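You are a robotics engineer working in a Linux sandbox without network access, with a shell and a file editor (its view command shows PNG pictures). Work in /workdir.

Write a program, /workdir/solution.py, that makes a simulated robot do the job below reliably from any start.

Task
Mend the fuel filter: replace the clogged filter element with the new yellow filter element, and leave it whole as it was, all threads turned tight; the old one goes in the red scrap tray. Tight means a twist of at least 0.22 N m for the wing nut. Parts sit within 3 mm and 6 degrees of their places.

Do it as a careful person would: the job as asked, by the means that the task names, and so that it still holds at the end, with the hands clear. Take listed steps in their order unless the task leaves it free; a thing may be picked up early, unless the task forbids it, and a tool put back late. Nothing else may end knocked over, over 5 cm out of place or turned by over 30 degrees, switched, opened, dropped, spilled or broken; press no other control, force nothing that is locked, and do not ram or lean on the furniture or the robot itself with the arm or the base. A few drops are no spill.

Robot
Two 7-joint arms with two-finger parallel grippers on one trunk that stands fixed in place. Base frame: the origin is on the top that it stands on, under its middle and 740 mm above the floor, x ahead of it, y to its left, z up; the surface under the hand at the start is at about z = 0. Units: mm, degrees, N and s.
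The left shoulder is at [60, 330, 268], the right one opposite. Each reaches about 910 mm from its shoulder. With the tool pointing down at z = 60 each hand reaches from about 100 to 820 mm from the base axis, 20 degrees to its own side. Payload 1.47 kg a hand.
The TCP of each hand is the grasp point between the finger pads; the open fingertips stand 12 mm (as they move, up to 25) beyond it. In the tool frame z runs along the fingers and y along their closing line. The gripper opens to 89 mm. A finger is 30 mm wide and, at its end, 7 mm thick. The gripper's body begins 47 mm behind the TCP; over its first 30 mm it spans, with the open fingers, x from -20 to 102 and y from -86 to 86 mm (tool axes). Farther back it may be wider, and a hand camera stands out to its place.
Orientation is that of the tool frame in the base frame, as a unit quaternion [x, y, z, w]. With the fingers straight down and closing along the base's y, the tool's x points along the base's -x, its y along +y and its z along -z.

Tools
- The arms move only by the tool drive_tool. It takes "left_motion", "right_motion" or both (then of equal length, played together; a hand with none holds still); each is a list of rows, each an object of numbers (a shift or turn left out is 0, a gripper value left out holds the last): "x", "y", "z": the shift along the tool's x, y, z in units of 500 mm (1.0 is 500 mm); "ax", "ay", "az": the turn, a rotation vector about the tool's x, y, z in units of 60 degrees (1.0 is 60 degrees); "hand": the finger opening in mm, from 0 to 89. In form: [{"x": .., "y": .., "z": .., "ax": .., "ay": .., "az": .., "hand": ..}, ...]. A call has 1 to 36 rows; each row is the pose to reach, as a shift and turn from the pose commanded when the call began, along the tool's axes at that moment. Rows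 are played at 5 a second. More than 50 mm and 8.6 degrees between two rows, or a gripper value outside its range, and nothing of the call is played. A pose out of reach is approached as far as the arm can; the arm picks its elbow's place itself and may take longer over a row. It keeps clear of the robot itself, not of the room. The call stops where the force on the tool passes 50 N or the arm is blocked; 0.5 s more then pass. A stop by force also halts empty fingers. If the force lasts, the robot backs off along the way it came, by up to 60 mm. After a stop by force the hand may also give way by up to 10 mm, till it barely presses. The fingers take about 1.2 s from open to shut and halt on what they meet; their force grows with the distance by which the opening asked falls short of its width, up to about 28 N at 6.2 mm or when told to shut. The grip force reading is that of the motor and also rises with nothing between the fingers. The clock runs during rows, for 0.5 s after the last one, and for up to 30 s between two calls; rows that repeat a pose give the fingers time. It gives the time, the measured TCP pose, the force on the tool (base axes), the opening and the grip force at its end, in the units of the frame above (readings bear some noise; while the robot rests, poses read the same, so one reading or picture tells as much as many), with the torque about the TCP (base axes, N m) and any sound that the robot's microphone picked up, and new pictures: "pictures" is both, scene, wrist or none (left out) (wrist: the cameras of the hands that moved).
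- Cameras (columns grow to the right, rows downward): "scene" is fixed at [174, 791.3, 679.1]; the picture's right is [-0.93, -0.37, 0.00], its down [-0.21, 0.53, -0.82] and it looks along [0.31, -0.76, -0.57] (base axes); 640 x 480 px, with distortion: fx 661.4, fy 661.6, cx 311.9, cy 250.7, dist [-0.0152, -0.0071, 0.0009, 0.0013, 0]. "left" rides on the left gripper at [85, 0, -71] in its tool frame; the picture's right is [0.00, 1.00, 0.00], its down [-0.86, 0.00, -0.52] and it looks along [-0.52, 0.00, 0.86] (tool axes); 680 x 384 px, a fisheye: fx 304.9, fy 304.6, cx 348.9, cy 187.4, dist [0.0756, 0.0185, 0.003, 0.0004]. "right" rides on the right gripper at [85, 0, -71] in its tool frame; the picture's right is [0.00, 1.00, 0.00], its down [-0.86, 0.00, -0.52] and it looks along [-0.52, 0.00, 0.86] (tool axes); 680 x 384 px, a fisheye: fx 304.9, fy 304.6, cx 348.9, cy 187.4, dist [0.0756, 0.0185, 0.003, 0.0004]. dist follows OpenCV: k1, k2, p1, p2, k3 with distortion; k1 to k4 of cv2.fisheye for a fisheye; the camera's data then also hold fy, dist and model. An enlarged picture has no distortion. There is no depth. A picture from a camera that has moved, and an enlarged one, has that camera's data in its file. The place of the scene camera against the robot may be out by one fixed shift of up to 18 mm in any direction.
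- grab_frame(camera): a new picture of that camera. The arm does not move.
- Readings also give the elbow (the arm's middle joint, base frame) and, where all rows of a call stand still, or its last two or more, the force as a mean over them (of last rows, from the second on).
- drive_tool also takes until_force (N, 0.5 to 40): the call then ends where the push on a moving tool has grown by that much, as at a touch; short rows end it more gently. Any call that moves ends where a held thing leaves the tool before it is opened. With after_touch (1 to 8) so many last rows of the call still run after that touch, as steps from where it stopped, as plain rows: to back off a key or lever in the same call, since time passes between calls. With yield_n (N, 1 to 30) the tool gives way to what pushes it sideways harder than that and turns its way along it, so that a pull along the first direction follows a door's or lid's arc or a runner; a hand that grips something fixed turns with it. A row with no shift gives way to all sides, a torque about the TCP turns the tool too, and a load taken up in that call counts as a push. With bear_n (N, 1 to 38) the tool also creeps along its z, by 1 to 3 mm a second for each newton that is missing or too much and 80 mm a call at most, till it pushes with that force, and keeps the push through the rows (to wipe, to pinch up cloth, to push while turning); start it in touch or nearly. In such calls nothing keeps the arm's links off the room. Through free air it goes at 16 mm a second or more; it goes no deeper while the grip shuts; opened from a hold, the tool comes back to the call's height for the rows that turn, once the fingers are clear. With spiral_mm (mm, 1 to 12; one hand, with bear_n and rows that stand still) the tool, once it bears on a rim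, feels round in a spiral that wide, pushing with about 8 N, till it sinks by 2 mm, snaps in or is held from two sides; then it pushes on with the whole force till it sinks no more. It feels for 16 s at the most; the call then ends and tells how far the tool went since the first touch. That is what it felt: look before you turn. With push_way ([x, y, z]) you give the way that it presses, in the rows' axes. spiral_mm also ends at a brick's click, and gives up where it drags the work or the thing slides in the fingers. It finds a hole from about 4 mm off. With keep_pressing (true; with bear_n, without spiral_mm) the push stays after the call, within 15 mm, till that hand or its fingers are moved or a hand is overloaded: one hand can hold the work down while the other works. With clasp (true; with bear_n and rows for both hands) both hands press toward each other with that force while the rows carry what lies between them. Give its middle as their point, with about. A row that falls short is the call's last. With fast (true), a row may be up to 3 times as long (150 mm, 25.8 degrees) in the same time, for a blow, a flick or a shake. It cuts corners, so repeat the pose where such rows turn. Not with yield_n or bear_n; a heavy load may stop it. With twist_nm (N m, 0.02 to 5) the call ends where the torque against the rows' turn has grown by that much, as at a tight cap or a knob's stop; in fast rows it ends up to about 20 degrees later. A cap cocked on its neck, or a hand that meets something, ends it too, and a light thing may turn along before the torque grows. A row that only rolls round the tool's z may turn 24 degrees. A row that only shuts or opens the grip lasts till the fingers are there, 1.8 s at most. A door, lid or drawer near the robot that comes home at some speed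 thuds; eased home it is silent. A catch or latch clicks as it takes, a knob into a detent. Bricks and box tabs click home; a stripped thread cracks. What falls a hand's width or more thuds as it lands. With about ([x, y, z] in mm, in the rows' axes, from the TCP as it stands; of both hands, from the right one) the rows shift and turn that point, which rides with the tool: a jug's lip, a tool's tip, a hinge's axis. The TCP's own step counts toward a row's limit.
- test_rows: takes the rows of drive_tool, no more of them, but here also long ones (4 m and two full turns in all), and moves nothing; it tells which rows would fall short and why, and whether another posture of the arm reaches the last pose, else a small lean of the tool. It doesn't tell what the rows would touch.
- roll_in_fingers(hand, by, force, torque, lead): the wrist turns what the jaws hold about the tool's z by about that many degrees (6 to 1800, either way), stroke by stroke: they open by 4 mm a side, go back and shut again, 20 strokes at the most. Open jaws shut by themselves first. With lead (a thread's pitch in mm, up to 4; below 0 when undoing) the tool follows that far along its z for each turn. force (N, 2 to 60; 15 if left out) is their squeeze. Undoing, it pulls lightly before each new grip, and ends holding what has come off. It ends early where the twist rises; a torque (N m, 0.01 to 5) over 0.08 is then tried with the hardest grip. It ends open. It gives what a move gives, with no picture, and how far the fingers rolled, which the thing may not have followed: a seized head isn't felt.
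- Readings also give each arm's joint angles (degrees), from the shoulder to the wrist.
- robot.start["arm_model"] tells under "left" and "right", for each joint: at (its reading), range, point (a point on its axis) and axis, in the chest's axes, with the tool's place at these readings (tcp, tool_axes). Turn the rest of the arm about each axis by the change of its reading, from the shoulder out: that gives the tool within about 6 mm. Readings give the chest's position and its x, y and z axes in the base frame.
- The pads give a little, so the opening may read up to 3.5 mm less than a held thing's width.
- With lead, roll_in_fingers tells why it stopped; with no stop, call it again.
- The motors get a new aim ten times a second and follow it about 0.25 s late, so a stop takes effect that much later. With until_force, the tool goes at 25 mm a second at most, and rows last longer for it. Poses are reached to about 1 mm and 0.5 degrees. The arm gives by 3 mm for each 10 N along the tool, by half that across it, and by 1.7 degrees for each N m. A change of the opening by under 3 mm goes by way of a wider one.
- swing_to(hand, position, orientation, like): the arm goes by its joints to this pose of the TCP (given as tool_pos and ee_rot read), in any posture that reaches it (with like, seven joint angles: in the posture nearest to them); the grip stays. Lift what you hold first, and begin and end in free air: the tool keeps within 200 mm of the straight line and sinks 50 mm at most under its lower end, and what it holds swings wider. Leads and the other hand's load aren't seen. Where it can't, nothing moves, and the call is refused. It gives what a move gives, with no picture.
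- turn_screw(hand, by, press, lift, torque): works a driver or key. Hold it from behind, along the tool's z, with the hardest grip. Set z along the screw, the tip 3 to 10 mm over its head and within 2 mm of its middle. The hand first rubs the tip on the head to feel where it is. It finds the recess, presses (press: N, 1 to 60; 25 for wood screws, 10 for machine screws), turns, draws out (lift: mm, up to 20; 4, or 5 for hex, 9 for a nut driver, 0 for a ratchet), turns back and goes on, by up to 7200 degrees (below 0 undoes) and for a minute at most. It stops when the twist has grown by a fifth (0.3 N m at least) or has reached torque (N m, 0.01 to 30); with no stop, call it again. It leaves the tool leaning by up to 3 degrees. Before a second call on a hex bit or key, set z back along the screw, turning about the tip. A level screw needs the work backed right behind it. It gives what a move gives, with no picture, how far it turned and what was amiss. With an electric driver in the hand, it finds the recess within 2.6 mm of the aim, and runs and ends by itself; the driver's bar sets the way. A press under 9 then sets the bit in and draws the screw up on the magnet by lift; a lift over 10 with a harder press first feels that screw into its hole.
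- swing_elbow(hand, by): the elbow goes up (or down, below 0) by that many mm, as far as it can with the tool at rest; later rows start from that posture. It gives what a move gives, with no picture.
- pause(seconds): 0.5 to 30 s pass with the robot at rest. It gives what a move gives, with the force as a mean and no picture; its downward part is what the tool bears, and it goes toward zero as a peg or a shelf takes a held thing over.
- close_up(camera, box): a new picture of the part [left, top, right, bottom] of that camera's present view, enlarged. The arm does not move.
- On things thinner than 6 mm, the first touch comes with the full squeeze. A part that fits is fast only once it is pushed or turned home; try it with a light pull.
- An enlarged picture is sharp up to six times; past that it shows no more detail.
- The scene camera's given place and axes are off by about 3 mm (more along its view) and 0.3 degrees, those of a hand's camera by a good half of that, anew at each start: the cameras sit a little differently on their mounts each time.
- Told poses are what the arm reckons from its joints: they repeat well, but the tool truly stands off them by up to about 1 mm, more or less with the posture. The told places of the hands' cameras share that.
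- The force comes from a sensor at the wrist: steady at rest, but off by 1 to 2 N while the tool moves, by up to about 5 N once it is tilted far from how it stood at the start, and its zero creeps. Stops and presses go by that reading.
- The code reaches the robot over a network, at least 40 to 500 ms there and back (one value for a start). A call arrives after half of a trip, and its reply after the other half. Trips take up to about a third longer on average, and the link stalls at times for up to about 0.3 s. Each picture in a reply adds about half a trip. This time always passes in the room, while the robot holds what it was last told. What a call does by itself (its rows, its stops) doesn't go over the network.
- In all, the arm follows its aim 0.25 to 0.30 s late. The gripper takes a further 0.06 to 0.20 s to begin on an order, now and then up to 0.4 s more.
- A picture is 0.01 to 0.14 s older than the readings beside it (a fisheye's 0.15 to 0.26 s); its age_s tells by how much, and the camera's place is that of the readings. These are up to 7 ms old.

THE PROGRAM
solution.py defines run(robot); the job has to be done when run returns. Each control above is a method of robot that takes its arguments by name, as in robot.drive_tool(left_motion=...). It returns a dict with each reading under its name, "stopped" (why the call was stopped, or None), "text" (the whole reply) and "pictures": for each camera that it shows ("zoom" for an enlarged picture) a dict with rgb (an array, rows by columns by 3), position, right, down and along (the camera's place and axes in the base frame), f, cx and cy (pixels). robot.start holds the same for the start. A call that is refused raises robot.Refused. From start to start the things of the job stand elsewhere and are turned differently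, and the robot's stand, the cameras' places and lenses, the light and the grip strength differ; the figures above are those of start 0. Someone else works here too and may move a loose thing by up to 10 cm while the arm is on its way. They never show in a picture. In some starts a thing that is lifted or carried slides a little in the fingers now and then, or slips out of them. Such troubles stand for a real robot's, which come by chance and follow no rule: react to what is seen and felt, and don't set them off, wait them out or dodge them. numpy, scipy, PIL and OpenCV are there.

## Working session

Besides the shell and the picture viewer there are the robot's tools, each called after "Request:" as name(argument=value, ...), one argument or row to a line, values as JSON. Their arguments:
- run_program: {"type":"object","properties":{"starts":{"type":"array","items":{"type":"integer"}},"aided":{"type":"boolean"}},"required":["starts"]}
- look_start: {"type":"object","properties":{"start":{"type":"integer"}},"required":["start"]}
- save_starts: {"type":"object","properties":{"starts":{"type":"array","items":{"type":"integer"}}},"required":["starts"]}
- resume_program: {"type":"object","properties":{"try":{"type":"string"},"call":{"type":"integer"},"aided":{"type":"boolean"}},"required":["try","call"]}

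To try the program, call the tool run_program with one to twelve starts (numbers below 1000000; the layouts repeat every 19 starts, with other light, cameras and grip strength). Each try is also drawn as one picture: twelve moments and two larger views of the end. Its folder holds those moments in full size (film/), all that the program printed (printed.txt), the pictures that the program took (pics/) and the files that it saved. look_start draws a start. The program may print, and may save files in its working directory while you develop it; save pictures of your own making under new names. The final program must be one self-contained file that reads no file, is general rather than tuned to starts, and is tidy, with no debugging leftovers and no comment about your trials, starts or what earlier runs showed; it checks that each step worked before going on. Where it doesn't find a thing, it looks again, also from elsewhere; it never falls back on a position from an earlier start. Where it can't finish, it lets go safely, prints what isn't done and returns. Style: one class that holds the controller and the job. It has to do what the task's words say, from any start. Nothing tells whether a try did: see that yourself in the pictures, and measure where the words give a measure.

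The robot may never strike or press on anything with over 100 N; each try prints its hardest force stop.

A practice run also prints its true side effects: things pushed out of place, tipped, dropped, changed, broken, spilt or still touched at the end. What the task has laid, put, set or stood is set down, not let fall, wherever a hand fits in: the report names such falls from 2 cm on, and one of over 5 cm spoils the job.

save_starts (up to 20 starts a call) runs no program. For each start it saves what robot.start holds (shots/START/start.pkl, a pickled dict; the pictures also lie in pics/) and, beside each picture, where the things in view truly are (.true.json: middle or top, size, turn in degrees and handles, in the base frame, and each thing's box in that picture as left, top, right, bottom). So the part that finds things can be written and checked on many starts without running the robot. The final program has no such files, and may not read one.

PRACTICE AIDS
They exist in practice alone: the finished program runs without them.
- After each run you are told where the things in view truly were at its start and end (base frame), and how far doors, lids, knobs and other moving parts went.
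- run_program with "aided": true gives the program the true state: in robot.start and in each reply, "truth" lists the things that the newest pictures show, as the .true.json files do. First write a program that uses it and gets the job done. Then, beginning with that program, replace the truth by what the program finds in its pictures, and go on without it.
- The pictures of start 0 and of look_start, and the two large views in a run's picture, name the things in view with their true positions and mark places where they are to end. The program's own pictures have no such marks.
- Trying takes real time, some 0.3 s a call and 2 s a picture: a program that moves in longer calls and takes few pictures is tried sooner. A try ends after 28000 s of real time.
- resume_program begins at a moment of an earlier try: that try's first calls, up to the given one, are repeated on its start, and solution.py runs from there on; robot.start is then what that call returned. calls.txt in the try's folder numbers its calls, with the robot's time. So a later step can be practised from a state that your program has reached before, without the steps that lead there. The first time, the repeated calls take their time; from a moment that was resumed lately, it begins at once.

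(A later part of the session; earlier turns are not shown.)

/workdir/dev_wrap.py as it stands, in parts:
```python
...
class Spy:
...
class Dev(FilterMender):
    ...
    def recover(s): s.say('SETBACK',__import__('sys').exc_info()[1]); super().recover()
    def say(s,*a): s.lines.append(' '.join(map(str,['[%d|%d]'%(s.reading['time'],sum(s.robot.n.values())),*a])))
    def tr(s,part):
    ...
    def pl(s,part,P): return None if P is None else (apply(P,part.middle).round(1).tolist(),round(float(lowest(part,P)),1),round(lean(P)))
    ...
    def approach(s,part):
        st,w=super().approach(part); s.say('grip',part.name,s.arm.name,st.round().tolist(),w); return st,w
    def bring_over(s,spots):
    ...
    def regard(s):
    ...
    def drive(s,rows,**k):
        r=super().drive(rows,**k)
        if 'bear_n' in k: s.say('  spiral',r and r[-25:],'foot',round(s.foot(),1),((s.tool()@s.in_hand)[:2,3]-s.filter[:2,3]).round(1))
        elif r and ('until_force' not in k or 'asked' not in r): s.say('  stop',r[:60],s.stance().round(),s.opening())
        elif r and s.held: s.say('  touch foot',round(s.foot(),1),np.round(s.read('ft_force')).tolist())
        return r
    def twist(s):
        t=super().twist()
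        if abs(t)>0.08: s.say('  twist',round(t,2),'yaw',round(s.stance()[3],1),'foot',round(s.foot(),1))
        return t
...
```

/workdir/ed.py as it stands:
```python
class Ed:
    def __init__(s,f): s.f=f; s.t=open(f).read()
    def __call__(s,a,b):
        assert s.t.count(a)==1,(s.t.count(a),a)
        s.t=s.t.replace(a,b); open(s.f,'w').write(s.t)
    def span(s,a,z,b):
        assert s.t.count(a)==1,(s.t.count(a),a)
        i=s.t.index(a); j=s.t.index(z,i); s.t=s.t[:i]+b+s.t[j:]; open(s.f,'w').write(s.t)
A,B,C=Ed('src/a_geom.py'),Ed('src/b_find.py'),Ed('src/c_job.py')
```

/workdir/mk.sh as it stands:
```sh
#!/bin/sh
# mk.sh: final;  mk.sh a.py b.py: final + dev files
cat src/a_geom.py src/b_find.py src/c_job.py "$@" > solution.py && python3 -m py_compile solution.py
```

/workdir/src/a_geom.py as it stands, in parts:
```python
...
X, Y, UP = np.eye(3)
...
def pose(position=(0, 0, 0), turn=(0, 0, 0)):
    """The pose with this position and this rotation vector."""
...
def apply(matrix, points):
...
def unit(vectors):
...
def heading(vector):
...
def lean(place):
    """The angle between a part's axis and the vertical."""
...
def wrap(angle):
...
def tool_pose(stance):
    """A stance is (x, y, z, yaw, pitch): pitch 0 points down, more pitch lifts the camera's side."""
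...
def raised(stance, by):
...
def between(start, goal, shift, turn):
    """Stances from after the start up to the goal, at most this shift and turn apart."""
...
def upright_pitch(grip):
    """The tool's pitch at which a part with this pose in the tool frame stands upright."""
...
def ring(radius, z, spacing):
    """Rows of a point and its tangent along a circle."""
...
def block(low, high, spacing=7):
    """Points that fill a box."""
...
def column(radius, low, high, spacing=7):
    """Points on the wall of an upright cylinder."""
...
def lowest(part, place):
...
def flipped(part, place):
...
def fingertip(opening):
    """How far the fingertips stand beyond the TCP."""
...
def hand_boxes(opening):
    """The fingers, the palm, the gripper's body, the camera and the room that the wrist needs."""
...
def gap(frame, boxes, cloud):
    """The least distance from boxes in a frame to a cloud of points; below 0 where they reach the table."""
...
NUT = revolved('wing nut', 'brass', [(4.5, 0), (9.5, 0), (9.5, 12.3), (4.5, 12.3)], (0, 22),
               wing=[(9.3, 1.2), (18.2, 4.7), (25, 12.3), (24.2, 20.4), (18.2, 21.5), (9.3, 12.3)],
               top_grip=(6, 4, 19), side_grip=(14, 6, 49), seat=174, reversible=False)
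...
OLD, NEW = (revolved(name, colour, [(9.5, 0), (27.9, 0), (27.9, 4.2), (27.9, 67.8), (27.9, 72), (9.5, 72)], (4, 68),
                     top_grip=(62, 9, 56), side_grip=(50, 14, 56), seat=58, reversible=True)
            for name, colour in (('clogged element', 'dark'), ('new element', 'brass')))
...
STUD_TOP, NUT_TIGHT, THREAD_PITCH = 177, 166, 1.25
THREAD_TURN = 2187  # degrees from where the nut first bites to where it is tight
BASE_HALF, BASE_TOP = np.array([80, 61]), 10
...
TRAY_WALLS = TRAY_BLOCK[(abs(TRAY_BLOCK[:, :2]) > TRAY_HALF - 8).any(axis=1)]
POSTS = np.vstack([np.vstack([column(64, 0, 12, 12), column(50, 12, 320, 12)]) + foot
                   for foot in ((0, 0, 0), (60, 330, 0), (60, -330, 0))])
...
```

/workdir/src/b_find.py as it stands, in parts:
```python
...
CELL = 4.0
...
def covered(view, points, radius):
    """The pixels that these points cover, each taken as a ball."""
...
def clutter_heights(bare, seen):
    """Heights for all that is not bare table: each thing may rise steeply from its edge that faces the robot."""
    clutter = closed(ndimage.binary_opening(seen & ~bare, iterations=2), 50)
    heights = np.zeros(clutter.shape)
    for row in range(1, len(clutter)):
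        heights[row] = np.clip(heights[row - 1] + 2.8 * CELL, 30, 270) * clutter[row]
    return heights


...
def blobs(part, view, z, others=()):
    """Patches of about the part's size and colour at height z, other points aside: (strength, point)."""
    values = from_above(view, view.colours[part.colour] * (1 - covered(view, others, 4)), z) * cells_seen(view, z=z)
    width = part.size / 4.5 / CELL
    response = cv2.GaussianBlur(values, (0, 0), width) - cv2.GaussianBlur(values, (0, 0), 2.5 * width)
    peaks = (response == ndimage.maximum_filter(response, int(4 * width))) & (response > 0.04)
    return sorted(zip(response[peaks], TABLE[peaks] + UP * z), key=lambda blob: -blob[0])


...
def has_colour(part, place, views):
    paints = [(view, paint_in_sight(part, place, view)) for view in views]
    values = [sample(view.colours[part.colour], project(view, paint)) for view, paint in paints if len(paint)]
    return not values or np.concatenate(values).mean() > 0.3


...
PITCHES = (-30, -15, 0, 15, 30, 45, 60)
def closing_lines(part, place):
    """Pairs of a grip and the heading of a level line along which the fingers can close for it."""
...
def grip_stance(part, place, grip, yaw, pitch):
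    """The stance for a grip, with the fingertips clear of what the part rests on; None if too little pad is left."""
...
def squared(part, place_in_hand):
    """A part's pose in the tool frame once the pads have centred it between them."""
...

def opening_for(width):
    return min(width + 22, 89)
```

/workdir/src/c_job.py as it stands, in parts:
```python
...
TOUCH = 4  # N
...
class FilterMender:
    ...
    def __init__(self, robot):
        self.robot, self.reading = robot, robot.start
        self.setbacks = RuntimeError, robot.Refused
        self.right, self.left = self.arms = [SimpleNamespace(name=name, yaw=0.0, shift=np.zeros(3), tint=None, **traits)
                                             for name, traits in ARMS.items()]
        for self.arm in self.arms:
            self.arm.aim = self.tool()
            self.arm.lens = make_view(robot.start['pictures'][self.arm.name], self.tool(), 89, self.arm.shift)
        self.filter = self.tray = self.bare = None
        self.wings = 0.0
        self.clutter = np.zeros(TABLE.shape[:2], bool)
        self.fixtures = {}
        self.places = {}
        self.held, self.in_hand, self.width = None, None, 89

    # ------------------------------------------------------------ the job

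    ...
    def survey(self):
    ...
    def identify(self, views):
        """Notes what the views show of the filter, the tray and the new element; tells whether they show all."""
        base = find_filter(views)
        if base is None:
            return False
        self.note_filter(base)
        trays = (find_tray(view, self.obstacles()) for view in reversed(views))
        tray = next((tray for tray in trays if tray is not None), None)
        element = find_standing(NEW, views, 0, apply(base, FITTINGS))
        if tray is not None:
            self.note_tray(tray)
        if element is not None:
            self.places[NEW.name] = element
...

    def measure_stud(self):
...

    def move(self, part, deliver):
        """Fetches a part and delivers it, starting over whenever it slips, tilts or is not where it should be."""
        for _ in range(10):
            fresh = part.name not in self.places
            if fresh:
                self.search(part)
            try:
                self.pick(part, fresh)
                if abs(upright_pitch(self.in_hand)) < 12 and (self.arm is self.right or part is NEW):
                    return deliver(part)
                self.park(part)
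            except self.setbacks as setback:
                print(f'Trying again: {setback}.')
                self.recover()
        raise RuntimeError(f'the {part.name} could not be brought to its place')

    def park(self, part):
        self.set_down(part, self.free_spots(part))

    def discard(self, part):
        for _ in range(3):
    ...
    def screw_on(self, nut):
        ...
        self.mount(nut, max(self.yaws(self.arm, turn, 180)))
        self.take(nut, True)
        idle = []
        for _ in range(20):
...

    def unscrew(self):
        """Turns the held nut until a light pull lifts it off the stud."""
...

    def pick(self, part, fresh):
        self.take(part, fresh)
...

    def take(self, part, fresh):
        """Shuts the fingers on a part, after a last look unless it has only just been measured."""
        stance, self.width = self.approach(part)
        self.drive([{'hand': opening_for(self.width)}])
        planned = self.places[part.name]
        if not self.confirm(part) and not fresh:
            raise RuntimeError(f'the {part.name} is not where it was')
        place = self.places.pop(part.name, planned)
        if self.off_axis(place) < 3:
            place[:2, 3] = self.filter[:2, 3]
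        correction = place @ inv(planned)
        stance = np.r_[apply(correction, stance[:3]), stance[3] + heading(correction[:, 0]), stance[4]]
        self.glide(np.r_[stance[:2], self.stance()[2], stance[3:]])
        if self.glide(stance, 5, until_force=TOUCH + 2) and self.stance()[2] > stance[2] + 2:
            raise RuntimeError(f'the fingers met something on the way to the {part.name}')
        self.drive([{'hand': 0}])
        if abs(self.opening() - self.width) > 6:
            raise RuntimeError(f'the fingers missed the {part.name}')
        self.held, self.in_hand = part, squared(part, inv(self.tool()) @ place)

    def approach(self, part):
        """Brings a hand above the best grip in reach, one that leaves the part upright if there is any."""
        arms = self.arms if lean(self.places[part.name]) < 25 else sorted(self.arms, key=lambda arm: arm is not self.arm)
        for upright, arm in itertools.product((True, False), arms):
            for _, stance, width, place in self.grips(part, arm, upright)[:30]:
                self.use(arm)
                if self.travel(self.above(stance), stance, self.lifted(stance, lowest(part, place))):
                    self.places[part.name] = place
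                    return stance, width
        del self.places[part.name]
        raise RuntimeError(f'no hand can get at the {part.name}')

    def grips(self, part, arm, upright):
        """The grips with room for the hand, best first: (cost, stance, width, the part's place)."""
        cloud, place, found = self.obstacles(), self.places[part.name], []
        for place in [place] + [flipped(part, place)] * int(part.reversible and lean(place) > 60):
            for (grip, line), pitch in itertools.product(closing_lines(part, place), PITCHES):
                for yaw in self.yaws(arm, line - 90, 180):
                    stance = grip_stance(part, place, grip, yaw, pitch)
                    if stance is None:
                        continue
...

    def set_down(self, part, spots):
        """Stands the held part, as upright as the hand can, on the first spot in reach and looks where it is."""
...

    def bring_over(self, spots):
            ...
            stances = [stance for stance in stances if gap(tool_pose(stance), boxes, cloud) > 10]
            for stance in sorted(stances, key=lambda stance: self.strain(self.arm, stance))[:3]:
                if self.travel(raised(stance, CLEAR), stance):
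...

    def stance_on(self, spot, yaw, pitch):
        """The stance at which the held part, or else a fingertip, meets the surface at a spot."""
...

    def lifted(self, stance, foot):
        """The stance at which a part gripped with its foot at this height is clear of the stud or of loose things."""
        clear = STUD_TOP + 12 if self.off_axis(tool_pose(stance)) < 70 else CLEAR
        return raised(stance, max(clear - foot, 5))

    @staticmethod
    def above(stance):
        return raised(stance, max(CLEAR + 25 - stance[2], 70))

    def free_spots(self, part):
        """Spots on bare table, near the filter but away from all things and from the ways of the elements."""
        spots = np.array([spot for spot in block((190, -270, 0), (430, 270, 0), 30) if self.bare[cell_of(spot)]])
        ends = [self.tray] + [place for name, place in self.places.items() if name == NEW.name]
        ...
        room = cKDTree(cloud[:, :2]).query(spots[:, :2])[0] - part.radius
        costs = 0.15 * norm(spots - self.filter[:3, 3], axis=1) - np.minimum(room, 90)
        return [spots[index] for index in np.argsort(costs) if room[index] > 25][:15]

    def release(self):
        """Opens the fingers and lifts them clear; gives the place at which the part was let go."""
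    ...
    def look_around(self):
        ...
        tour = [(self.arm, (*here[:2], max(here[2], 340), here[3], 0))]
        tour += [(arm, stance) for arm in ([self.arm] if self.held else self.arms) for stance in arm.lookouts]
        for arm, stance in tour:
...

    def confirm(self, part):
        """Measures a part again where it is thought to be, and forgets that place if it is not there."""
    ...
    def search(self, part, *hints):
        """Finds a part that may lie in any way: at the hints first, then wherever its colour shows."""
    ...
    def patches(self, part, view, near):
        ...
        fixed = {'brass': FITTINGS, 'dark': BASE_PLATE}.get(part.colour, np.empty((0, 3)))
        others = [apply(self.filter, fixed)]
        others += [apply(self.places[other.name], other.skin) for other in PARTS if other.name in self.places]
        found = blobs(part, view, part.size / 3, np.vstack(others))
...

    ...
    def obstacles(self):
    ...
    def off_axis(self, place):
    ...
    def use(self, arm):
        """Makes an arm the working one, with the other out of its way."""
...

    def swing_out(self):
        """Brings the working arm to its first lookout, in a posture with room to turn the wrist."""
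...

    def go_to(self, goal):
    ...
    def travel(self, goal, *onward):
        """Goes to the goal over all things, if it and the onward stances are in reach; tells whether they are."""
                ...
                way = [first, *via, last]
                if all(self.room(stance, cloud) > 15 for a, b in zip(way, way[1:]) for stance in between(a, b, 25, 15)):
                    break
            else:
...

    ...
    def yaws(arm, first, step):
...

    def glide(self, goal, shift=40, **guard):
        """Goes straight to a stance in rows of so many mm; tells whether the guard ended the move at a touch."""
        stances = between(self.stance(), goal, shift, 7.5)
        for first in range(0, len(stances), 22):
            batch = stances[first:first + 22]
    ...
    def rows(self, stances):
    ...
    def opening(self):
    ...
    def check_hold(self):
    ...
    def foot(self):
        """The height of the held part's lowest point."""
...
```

View /workdir/view/a.jpg

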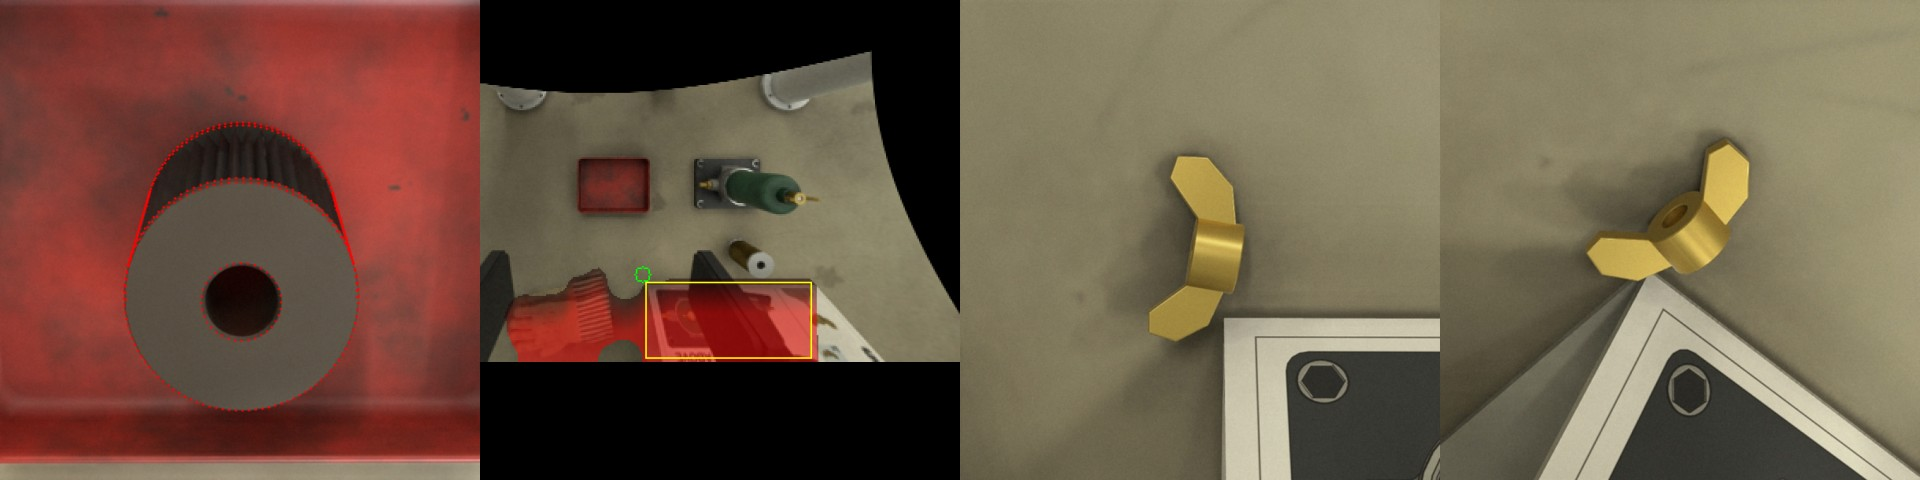

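```bash
cd /workdir && python3 - <<'EOF'
from ed import *
A("THREAD_TURN = 2187","THREAD_TURN = 2189")
B("np.concatenate(values).mean() > 0.3","np.concatenate(values).mean() > 0.15")
B("2.8 * CELL, 30, 270)","2.8 * CELL, 0, 270)")
B("min(width + 22, 89)","min(width + 17, 89)")
B("covered(view, others, 4)","covered(view, others, 5)")
C("        self.held, self.in_hand, self.width = None, None, 89\n","        self.held, self.in_hand, self.width = None, None, 89\n        self.failed_grips = []\n")
C.span("    def move(self, part, deliver):","    def park(self",'''    def move(self, part, deliver):
        """Fetches a part and delivers it, starting over whenever it slips, tilts or is not where it should be."""
        for _ in range(14):
            fresh = part.name not in self.places
            if fresh:
                self.search(part)
            try:
                if not self.take(part, fresh):
                    self.rake(part)
                    continue
                self.lift(part)
                if abs(upright_pitch(self.in_hand)) < 12 and (self.arm is self.right or part is NEW):
                    return deliver(part)
                self.park(part)
            except self.setbacks as setback:
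                print(f'Trying again: {setback}.')
                self.recover()
        raise RuntimeError(f'the {part.name} could not be brought to its place')

''')
C("""        self.take(nut, True)
""","""        if not self.take(nut, True):
            raise RuntimeError('the wing nut cannot be gripped on the stud')
""")
C.span("    def pick(self, part, fresh):","    def set_down(self",'''    def take(self, part, fresh):
        """Shuts the fingers on a part after a last look at it; False if no grip has room and is in reach.

        A part that has only just been measured is gripped even if that look is in doubt.
        """
        stance = self.approach(part)
        if stance is None:
            return False
        self.drive([{'hand': opening_for(self.width)}])
        planned = self.places[part.name]
        if not self.confirm(part) and not fresh:
            raise RuntimeError(f'the {part.name} is not where it was')
        place = self.places.pop(part.name, planned)
        if self.off_axis(place) < 3:
            place[:2, 3] = self.filter[:2, 3]
        correction = place @ inv(planned)
        stance = np.r_[apply(correction, stance[:3]), stance[3] + heading(correction[:, 0]), stance[4]]
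        self.failed_grips.append(stance)
        self.glide(np.r_[stance[:2], self.stance()[2], stance[3:]])
        if self.glide(stance, 5, until_force=TOUCH + 2) and self.stance()[2] > stance[2] + 2:
            raise RuntimeError(f'the fingers met something on the way to the {part.name}')
        self.drive([{'hand': 0}])
        if abs(self.opening() - self.width) > 6:
            raise RuntimeError(f'the fingers missed the {part.name}')
        self.failed_grips.clear()
        self.held, self.in_hand = part, squared(part, inv(self.tool()) @ place)
        return True

    def approach(self, part):
        """Brings a hand above the best grip in reach, if possible one that holds the part upright; gives its stance."""
        arms = self.arms if lean(self.places[part.name]) < 25 else self.arms_at_hand()
        for upright, arm in itertools.product((True, False), arms):
            out_of_reach = []
            for _, stance, width, place in self.grips(part, arm, upright):
                if not any(alike(stance, other) for other in out_of_reach):
                    self.use(arm)
                    if self.travel(self.above(stance), stance, self.lifted(stance, lowest(part, place))):
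                        self.places[part.name], self.width = place, width
                        return stance
                    out_of_reach.append(stance)
        return None

    def grips(self, part, arm, upright):
        """The grips with room for the hand, best first: (cost, stance, width, the part's place)."""
        cloud, place, found = self.obstacles(), self.places[part.name], []
        for place in [place] + [flipped(part, place)] * int(part.reversible and lean(place) > 60):
            for (grip, line), pitch in itertools.product(closing_lines(part, place), PITCHES):
                for yaw in self.yaws(arm, line - 90, 180):
                    stance = grip_stance(part, place, grip, yaw, pitch)
                    if stance is None:
                        continue
                    needed = upright_pitch(inv(tool_pose(stance)) @ place)
                    if upright != (abs(needed) < 8):
                        continue
                    room = gap(tool_pose(stance), hand_boxes(opening_for(grip[2])), cloud)
                    lean_left = abs(needed - np.clip(needed, PITCHES[0], PITCHES[-1]))
                    unsuited = (grip is part.top_grip) != (lean(place) < 25)
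                    failures = sum(alike(stance, other) for other in self.failed_grips)
                    if room > 1 and failures < 2:
                        cost = lean_left + 15 * unsuited + 10 * failures - 3 * min(room, 8) + strain(arm, stance)
                        found.append((cost, stance, grip[2], place))
        return sorted(found, key=lambda option: option[0])

    def lift(self, part):
        if part is NUT and self.off_axis(self.tool() @ self.in_hand) < 4 and self.foot() > NUT_TIGHT - 4:
            self.unscrew()
        if self.glide(self.lifted(self.stance(), self.foot()), 5, until_force=15):
            raise RuntimeError(f'the {part.name} is caught')
        self.regard()

    def rake(self, part):
        """Draws a part that no hand can grip toward open space, with the shut fingertips on top of it."""
        place = self.places.pop(part.name)
        skin, cloud = apply(place, part.skin), self.obstacles()
        around = np.vstack([cloud, POSTS])
        around = cKDTree(around[around[:, 2] > skin[:, 2].min() + 2])
        way = max(ring(45, 0, 10)[:, :3], key=lambda way: sum(around.query(skin + way * share)[0].min()
                                                              for share in (0.3, 0.6, 1)))
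        tips = np.r_[apply(place, part.middle)[:2], skin[:, 2].max()] - 0.15 * way
        for arm in self.arms_at_hand():
            options = []
            for yaw, pitch in itertools.product(self.yaws(arm, heading(way), 45), PITCHES):
                stance = np.r_[tips - fingertip(0) * tool_pose((0, 0, 0, yaw, pitch))[:3, 2], yaw, pitch]
                room = gap(tool_pose(stance), hand_boxes(0), cloud)
                if room > -5:
                    askew = abs(np.sin(np.radians(yaw - heading(way))))
                    options.append((20 * askew + 0.3 * abs(pitch) - 3 * min(room, 8) + strain(arm, stance), stance))
            for _, stance in sorted(options, key=lambda option: option[0]):
                self.use(arm)
                if self.travel(self.above(stance), stance, stance + np.r_[way, 0, 0]):
                    self.drive([{'hand': 0}])
                    if self.glide(raised(stance, -15), 4, until_force=TOUCH) and self.stance()[2] < stance[2] + 10:
                        here = self.stance()
                        self.drive(self.rows(between(here, here + np.r_[way, 0, 0], 3, 1)), bear_n=5)
                    self.glide(self.above(self.stance()), 20)
                    self.failed_grips.clear()
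                    return self.search(part, apply(place, part.middle) + 0.7 * way)
        raise RuntimeError(f'no hand can get at the {part.name}')

''')
C("self.strain(self.arm, stance)","strain(self.arm, stance)")
C.span("    @staticmethod\n    def strain","    def glide(self","")
B("def opening_for(width):",'''def alike(stance, other):
    return (abs(stance - other) < (15, 15, 25, 25, 10)).all()


def strain(arm, stance):
    """How awkward a stance is: turned, tilted, tilted back toward the shoulder, or with the wrist near a post."""
    tool = tool_pose(stance)
    backward = norm(tool[:2, 2]) - tool[:2, 2] @ unit(stance[:2] - arm.shoulder)
    crowding = max(200 - norm(apply(tool, -250 * UP)[:2] - POST_FEET[:, :2], axis=1).min(), 0)
    return 0.03 * abs(stance[3]) + 0.1 * abs(stance[4]) + 15 * backward + 0.3 * crowding


def opening_for(width):''')
A.span("POSTS = np.vstack(","\n\n\n# ----","""POST_FEET = np.array([(0, 0, 0), (60, 330, 0), (60, -330, 0)])
POSTS = np.vstack([np.vstack([column(64, 0, 12, 12), column(50, 12, 320, 12)]) + foot for foot in POST_FEET])""")
C("    def swing_out(self):",'''    def arms_at_hand(self):
        """The arms that may take over, the working one first."""
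        return [self.arm] + [arm for arm in self.arms if arm is not self.arm and not self.held]

    def swing_out(self):''')
C("for arm in ([self.arm] if self.held else self.arms) for stance","for arm in self.arms_at_hand() for stance")
C.span("        stances = between(self.stance(), goal, shift, 7.5)\n","        return False\n\n    def rows",'''        stances, misses = between(self.stance(), goal, shift, 7.5), 0
        while stances:
            batch, stances = stances[:22], stances[22:]
            stopped = self.drive(self.rows(batch), **guard)
            self.check_hold()
            if stopped and 'asked' in stopped:
                return True
            if norm(self.tool()[:3, 3] - batch[-1][:3]) > 8:
                stances, misses = between(self.stance(), goal, shift, 7.5), misses + 1
            if stopped or misses > 2:
                raise RuntimeError(f'the {self.arm.name} arm stopped short ({stopped or "out of reach"})')
''')
C("""                if all(self.room(stance, cloud) > 15 for a, b in zip(way, way[1:]) for stance in between(a, b, 25, 15)):
""","""                passed = [first] + [stance for a, b in zip(way, way[1:]) for stance in between(a, b, 25, 15)]
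                if all(self.room(stance, cloud) > 15 for stance in passed):
""")
C("clear = STUD_TOP + 12 if","clear = STUD_TOP + 18 if")
C("block((190, -270, 0), (430, 270, 0), 30)","block((190, -300, 0), (460, 270, 0), 30)")
C("""        costs = 0.15 * norm(spots - self.filter[:3, 3], axis=1) - np.minimum(room, 90)
""","""        costs = 0.15 * norm(spots - self.filter[:3, 3], axis=1) + 0.5 * np.maximum(250 - spots[:, 0], 0) - np.minimum(room, 90)
""")
C("""        others = [apply(self.filter, fixed)]
""","""        others = [apply(self.filter, fixed), self.fixtures['clutter'][self.fixtures['clutter'][:, 2] > 50]]
""")
D=Ed('dev_wrap.py')
D("""        st,w=super().approach(part); s.say('grip',part.name,s.arm.name,st.round().tolist(),w); return st,w""","""        st=super().approach(part); s.say('grip',part.name,s.arm.name,st is not None and st.round().tolist(),s.width); return st
    def rake(s,part): s.say('RAKE',s.pl(part,s.places[part.name])); super().rake(part)""")
D("""        if 'bear_n' in k: s.say('  spiral',r and r[-25:]""","""        if 'fell short' in s.reading['text'] or 'reach' in s.reading['text']: s.say('  short',[l[:200] for l in s.reading['text'].split('\\n') if 'reach' in l or 'short' in l])
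        if 'bear_n' in k and not s.held: s.say('  raked',r,s.stance().round())
        elif 'bear_n' in k: s.say('  spiral',r and r[30:60]""")
D("        if abs(t)>0.08:","        if abs(t)>0.3:")
EOF
cat > y1.py <<'EOF'
# dev: lay the new element (or others) against the leaflet, then recover it
def lay_near(d,part,target,yaw):
    """side-grip a standing part at pitch 60, turn to -30 so it lies, and put it at target"""
    place=d.places.pop(part.name); d.width=part.side_grip[2]
    for y in(-120,-150,-90,-180,-60):
        st=grip_stance(part,place,part.side_grip,y,60)
        if gap(tool_pose(st),hand_boxes(opening_for(d.width)),d.obstacles())>3 and d.travel(d.above(st),st): break
    else: raise RuntimeError('dev: no side grip')
    d.drive([{'hand':opening_for(d.width)}]); d.glide(st,5,until_force=6); d.drive([{'hand':0}])
    d.held,d.in_hand=part,squared(part,inv(d.tool())@place); d.glide(raised(st,150))
    st=d.stance_on(np.r_[target,0],yaw,-30); d.go_to(raised(st,130)); d.glide(raised(st,-5),4,until_force=4); return st
def run(robot):
    d=Dev(Spy(robot))
    try:
        d.survey(); d.measure_stud(); d.move(NEW,d.park); d.use(d.right)
        o=d.robot.truth['leaflet']; F=pose([*o['centre'][:2],0],UP*o['yaw']); n=-F[:3,1]
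        edge=lambda a,off:(apply(F,(a,-o['size'][1]/2-off,0)))[:2]
        st=lay_near(d,NEW,edge(150,75),o['yaw'])
        d.release(); 
        # push it against the leaflet with shut fingers
        d.drive([{'hand':0}]); p=edge(150,130); y=wrap(o['yaw']+180)-180 if False else o['yaw']
        d.go_to((*p,200,y,0)); d.glide((*p,25+22,y,0),5,until_force=5); d.glide((*edge(150,58),25+22,y,0),2,until_force=5); d.glide((*edge(150,80),25+22,y,0)); d.glide((*edge(150,80),250,y,0))
        d.say('placed'); d.move(NEW,d.park); d.say('DONE',d.tr(NEW))
    except Exception: traceback.print_exc()
    d.say(d.robot.n); pickle.dump(d.log,open('log.pkl','wb')); open('log.txt','w').write('\n'.join(d.lines)+'\n')
EOF
./mk.sh dev_wrap.py y1.py
```

```text
(no output)
```

Request:
run_program(
  starts=[3,11],
  aided=true,
)

```text
start 3: the program ran to its end; ended at 204 s after 176 calls; force stops 0; side effects: none; picture: runs/018_start3/film.png
truly, at the start (base frame, mm): yellow filter element middle [177.0, 318.0, 36.0], turned -22.0 degrees; filter canister middle [305.0, 130.0, 108.0], turned -90.0 degrees; wing nut middle [305.0, 130.0, 177.0], turned -90.0 degrees; red scrap tray top [305.0, -155.0, 4.0], turned -90.0 degrees; leaflet middle [524.0, 349.0, 133.0], turned -77.0 degrees
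truly, at the end (base frame, mm): yellow filter element middle [392.0, 167.0, 27.0], turned -174.0 degrees; filter canister middle [305.0, 130.0, 108.0], turned -90.0 degrees; wing nut middle [305.0, 130.0, 177.0], turned -90.0 degrees; red scrap tray top [305.0, -155.0, 4.0], turned -90.0 degrees; leaflet middle [524.0, 349.0, 133.0], turned -77.0 degrees; scrap tray middle [305.0, -155.0, 18.0], turned -90.0 degrees
Traceback (most recent call last):
  File "solution.py", line 1454, in run
    d.go_to((*p,200,y,0)); d.glide((*p,25+22,y,0),5,until_force=5); d.glide((*edge(150,58),25+22,y,0),2,until_force=5); d.glide((*edge(150,80),25+22,y,0)); d.glide((*edge(150,80),250,y,0))
    ~~~~~~~^^^^^^^^^^^^^^
  File "solution.py", line 1252, in go_to
    raise RuntimeError(f'the {self.arm.name} arm has no way to {np.round(goal[:3]).tolist()}')
RuntimeError: the right arm has no way to [337.0, 152.0, 200.0]

start 11: the program ran to its end; ended at 111 s after 82 calls; force stops 0; side effects: filter element is still touched; picture: runs/018_start11/film.png
truly, at the start (base frame, mm): yellow filter element middle [209.0, 266.0, 36.0], turned -102.0 degrees; filter canister middle [305.0, -20.0, 108.0], turned -90.0 degrees; wing nut middle [305.0, -20.0, 177.0], turned -90.0 degrees; red scrap tray top [305.0, -305.0, 4.0], turned -90.0 degrees; leaflet middle [536.0, -24.0, 133.0], turned -92.0 degrees; scrap tray middle [305.0, -305.0, 18.0], turned -90.0 degrees
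truly, at the end (base frame, mm): yellow filter element middle [281.0, 181.0, 186.0], turned -133.0 degrees; filter canister middle [305.0, -20.0, 108.0], turned -90.0 degrees; wing nut middle [305.0, -20.0, 177.0], turned -90.0 degrees; red scrap tray top [305.0, -305.0, 4.0], turned -90.0 degrees; leaflet middle [536.0, -24.0, 133.0], turned -92.0 degrees
Traceback (most recent call last):
  File "solution.py", line 1450, in run
    st=lay_near(d,NEW,edge(150,75),o['yaw'])
  File "solution.py", line 1443, in lay_near
    st=d.stance_on(np.r_[target,0],yaw,-30); d.go_to(raised(st,130)); d.glide(raised(st,-5),4,until_force=4); return st
                                             ~~~~~~~^^^^^^^^^^^^^^^^
  File "solution.py", line 1252, in go_to
    raise RuntimeError(f'the {self.arm.name} arm has no way to {np.round(goal[:3]).tolist()}')
RuntimeError: the right arm has no way to [360.0, -150.0, 165.0]
```

```bash
cd /workdir && ./mk.sh && wc -l solution.py src/*.py && ls runs | tail -8 && python -c "import solution"
```

```text
  1376 solution.py
   376 src/a_geom.py
   258 src/b_find.py
   742 src/c_job.py
  2752 total
016_start0
016_start10
017_start0
017_start11
017_start17
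017_start3
018_start11
018_start3
```

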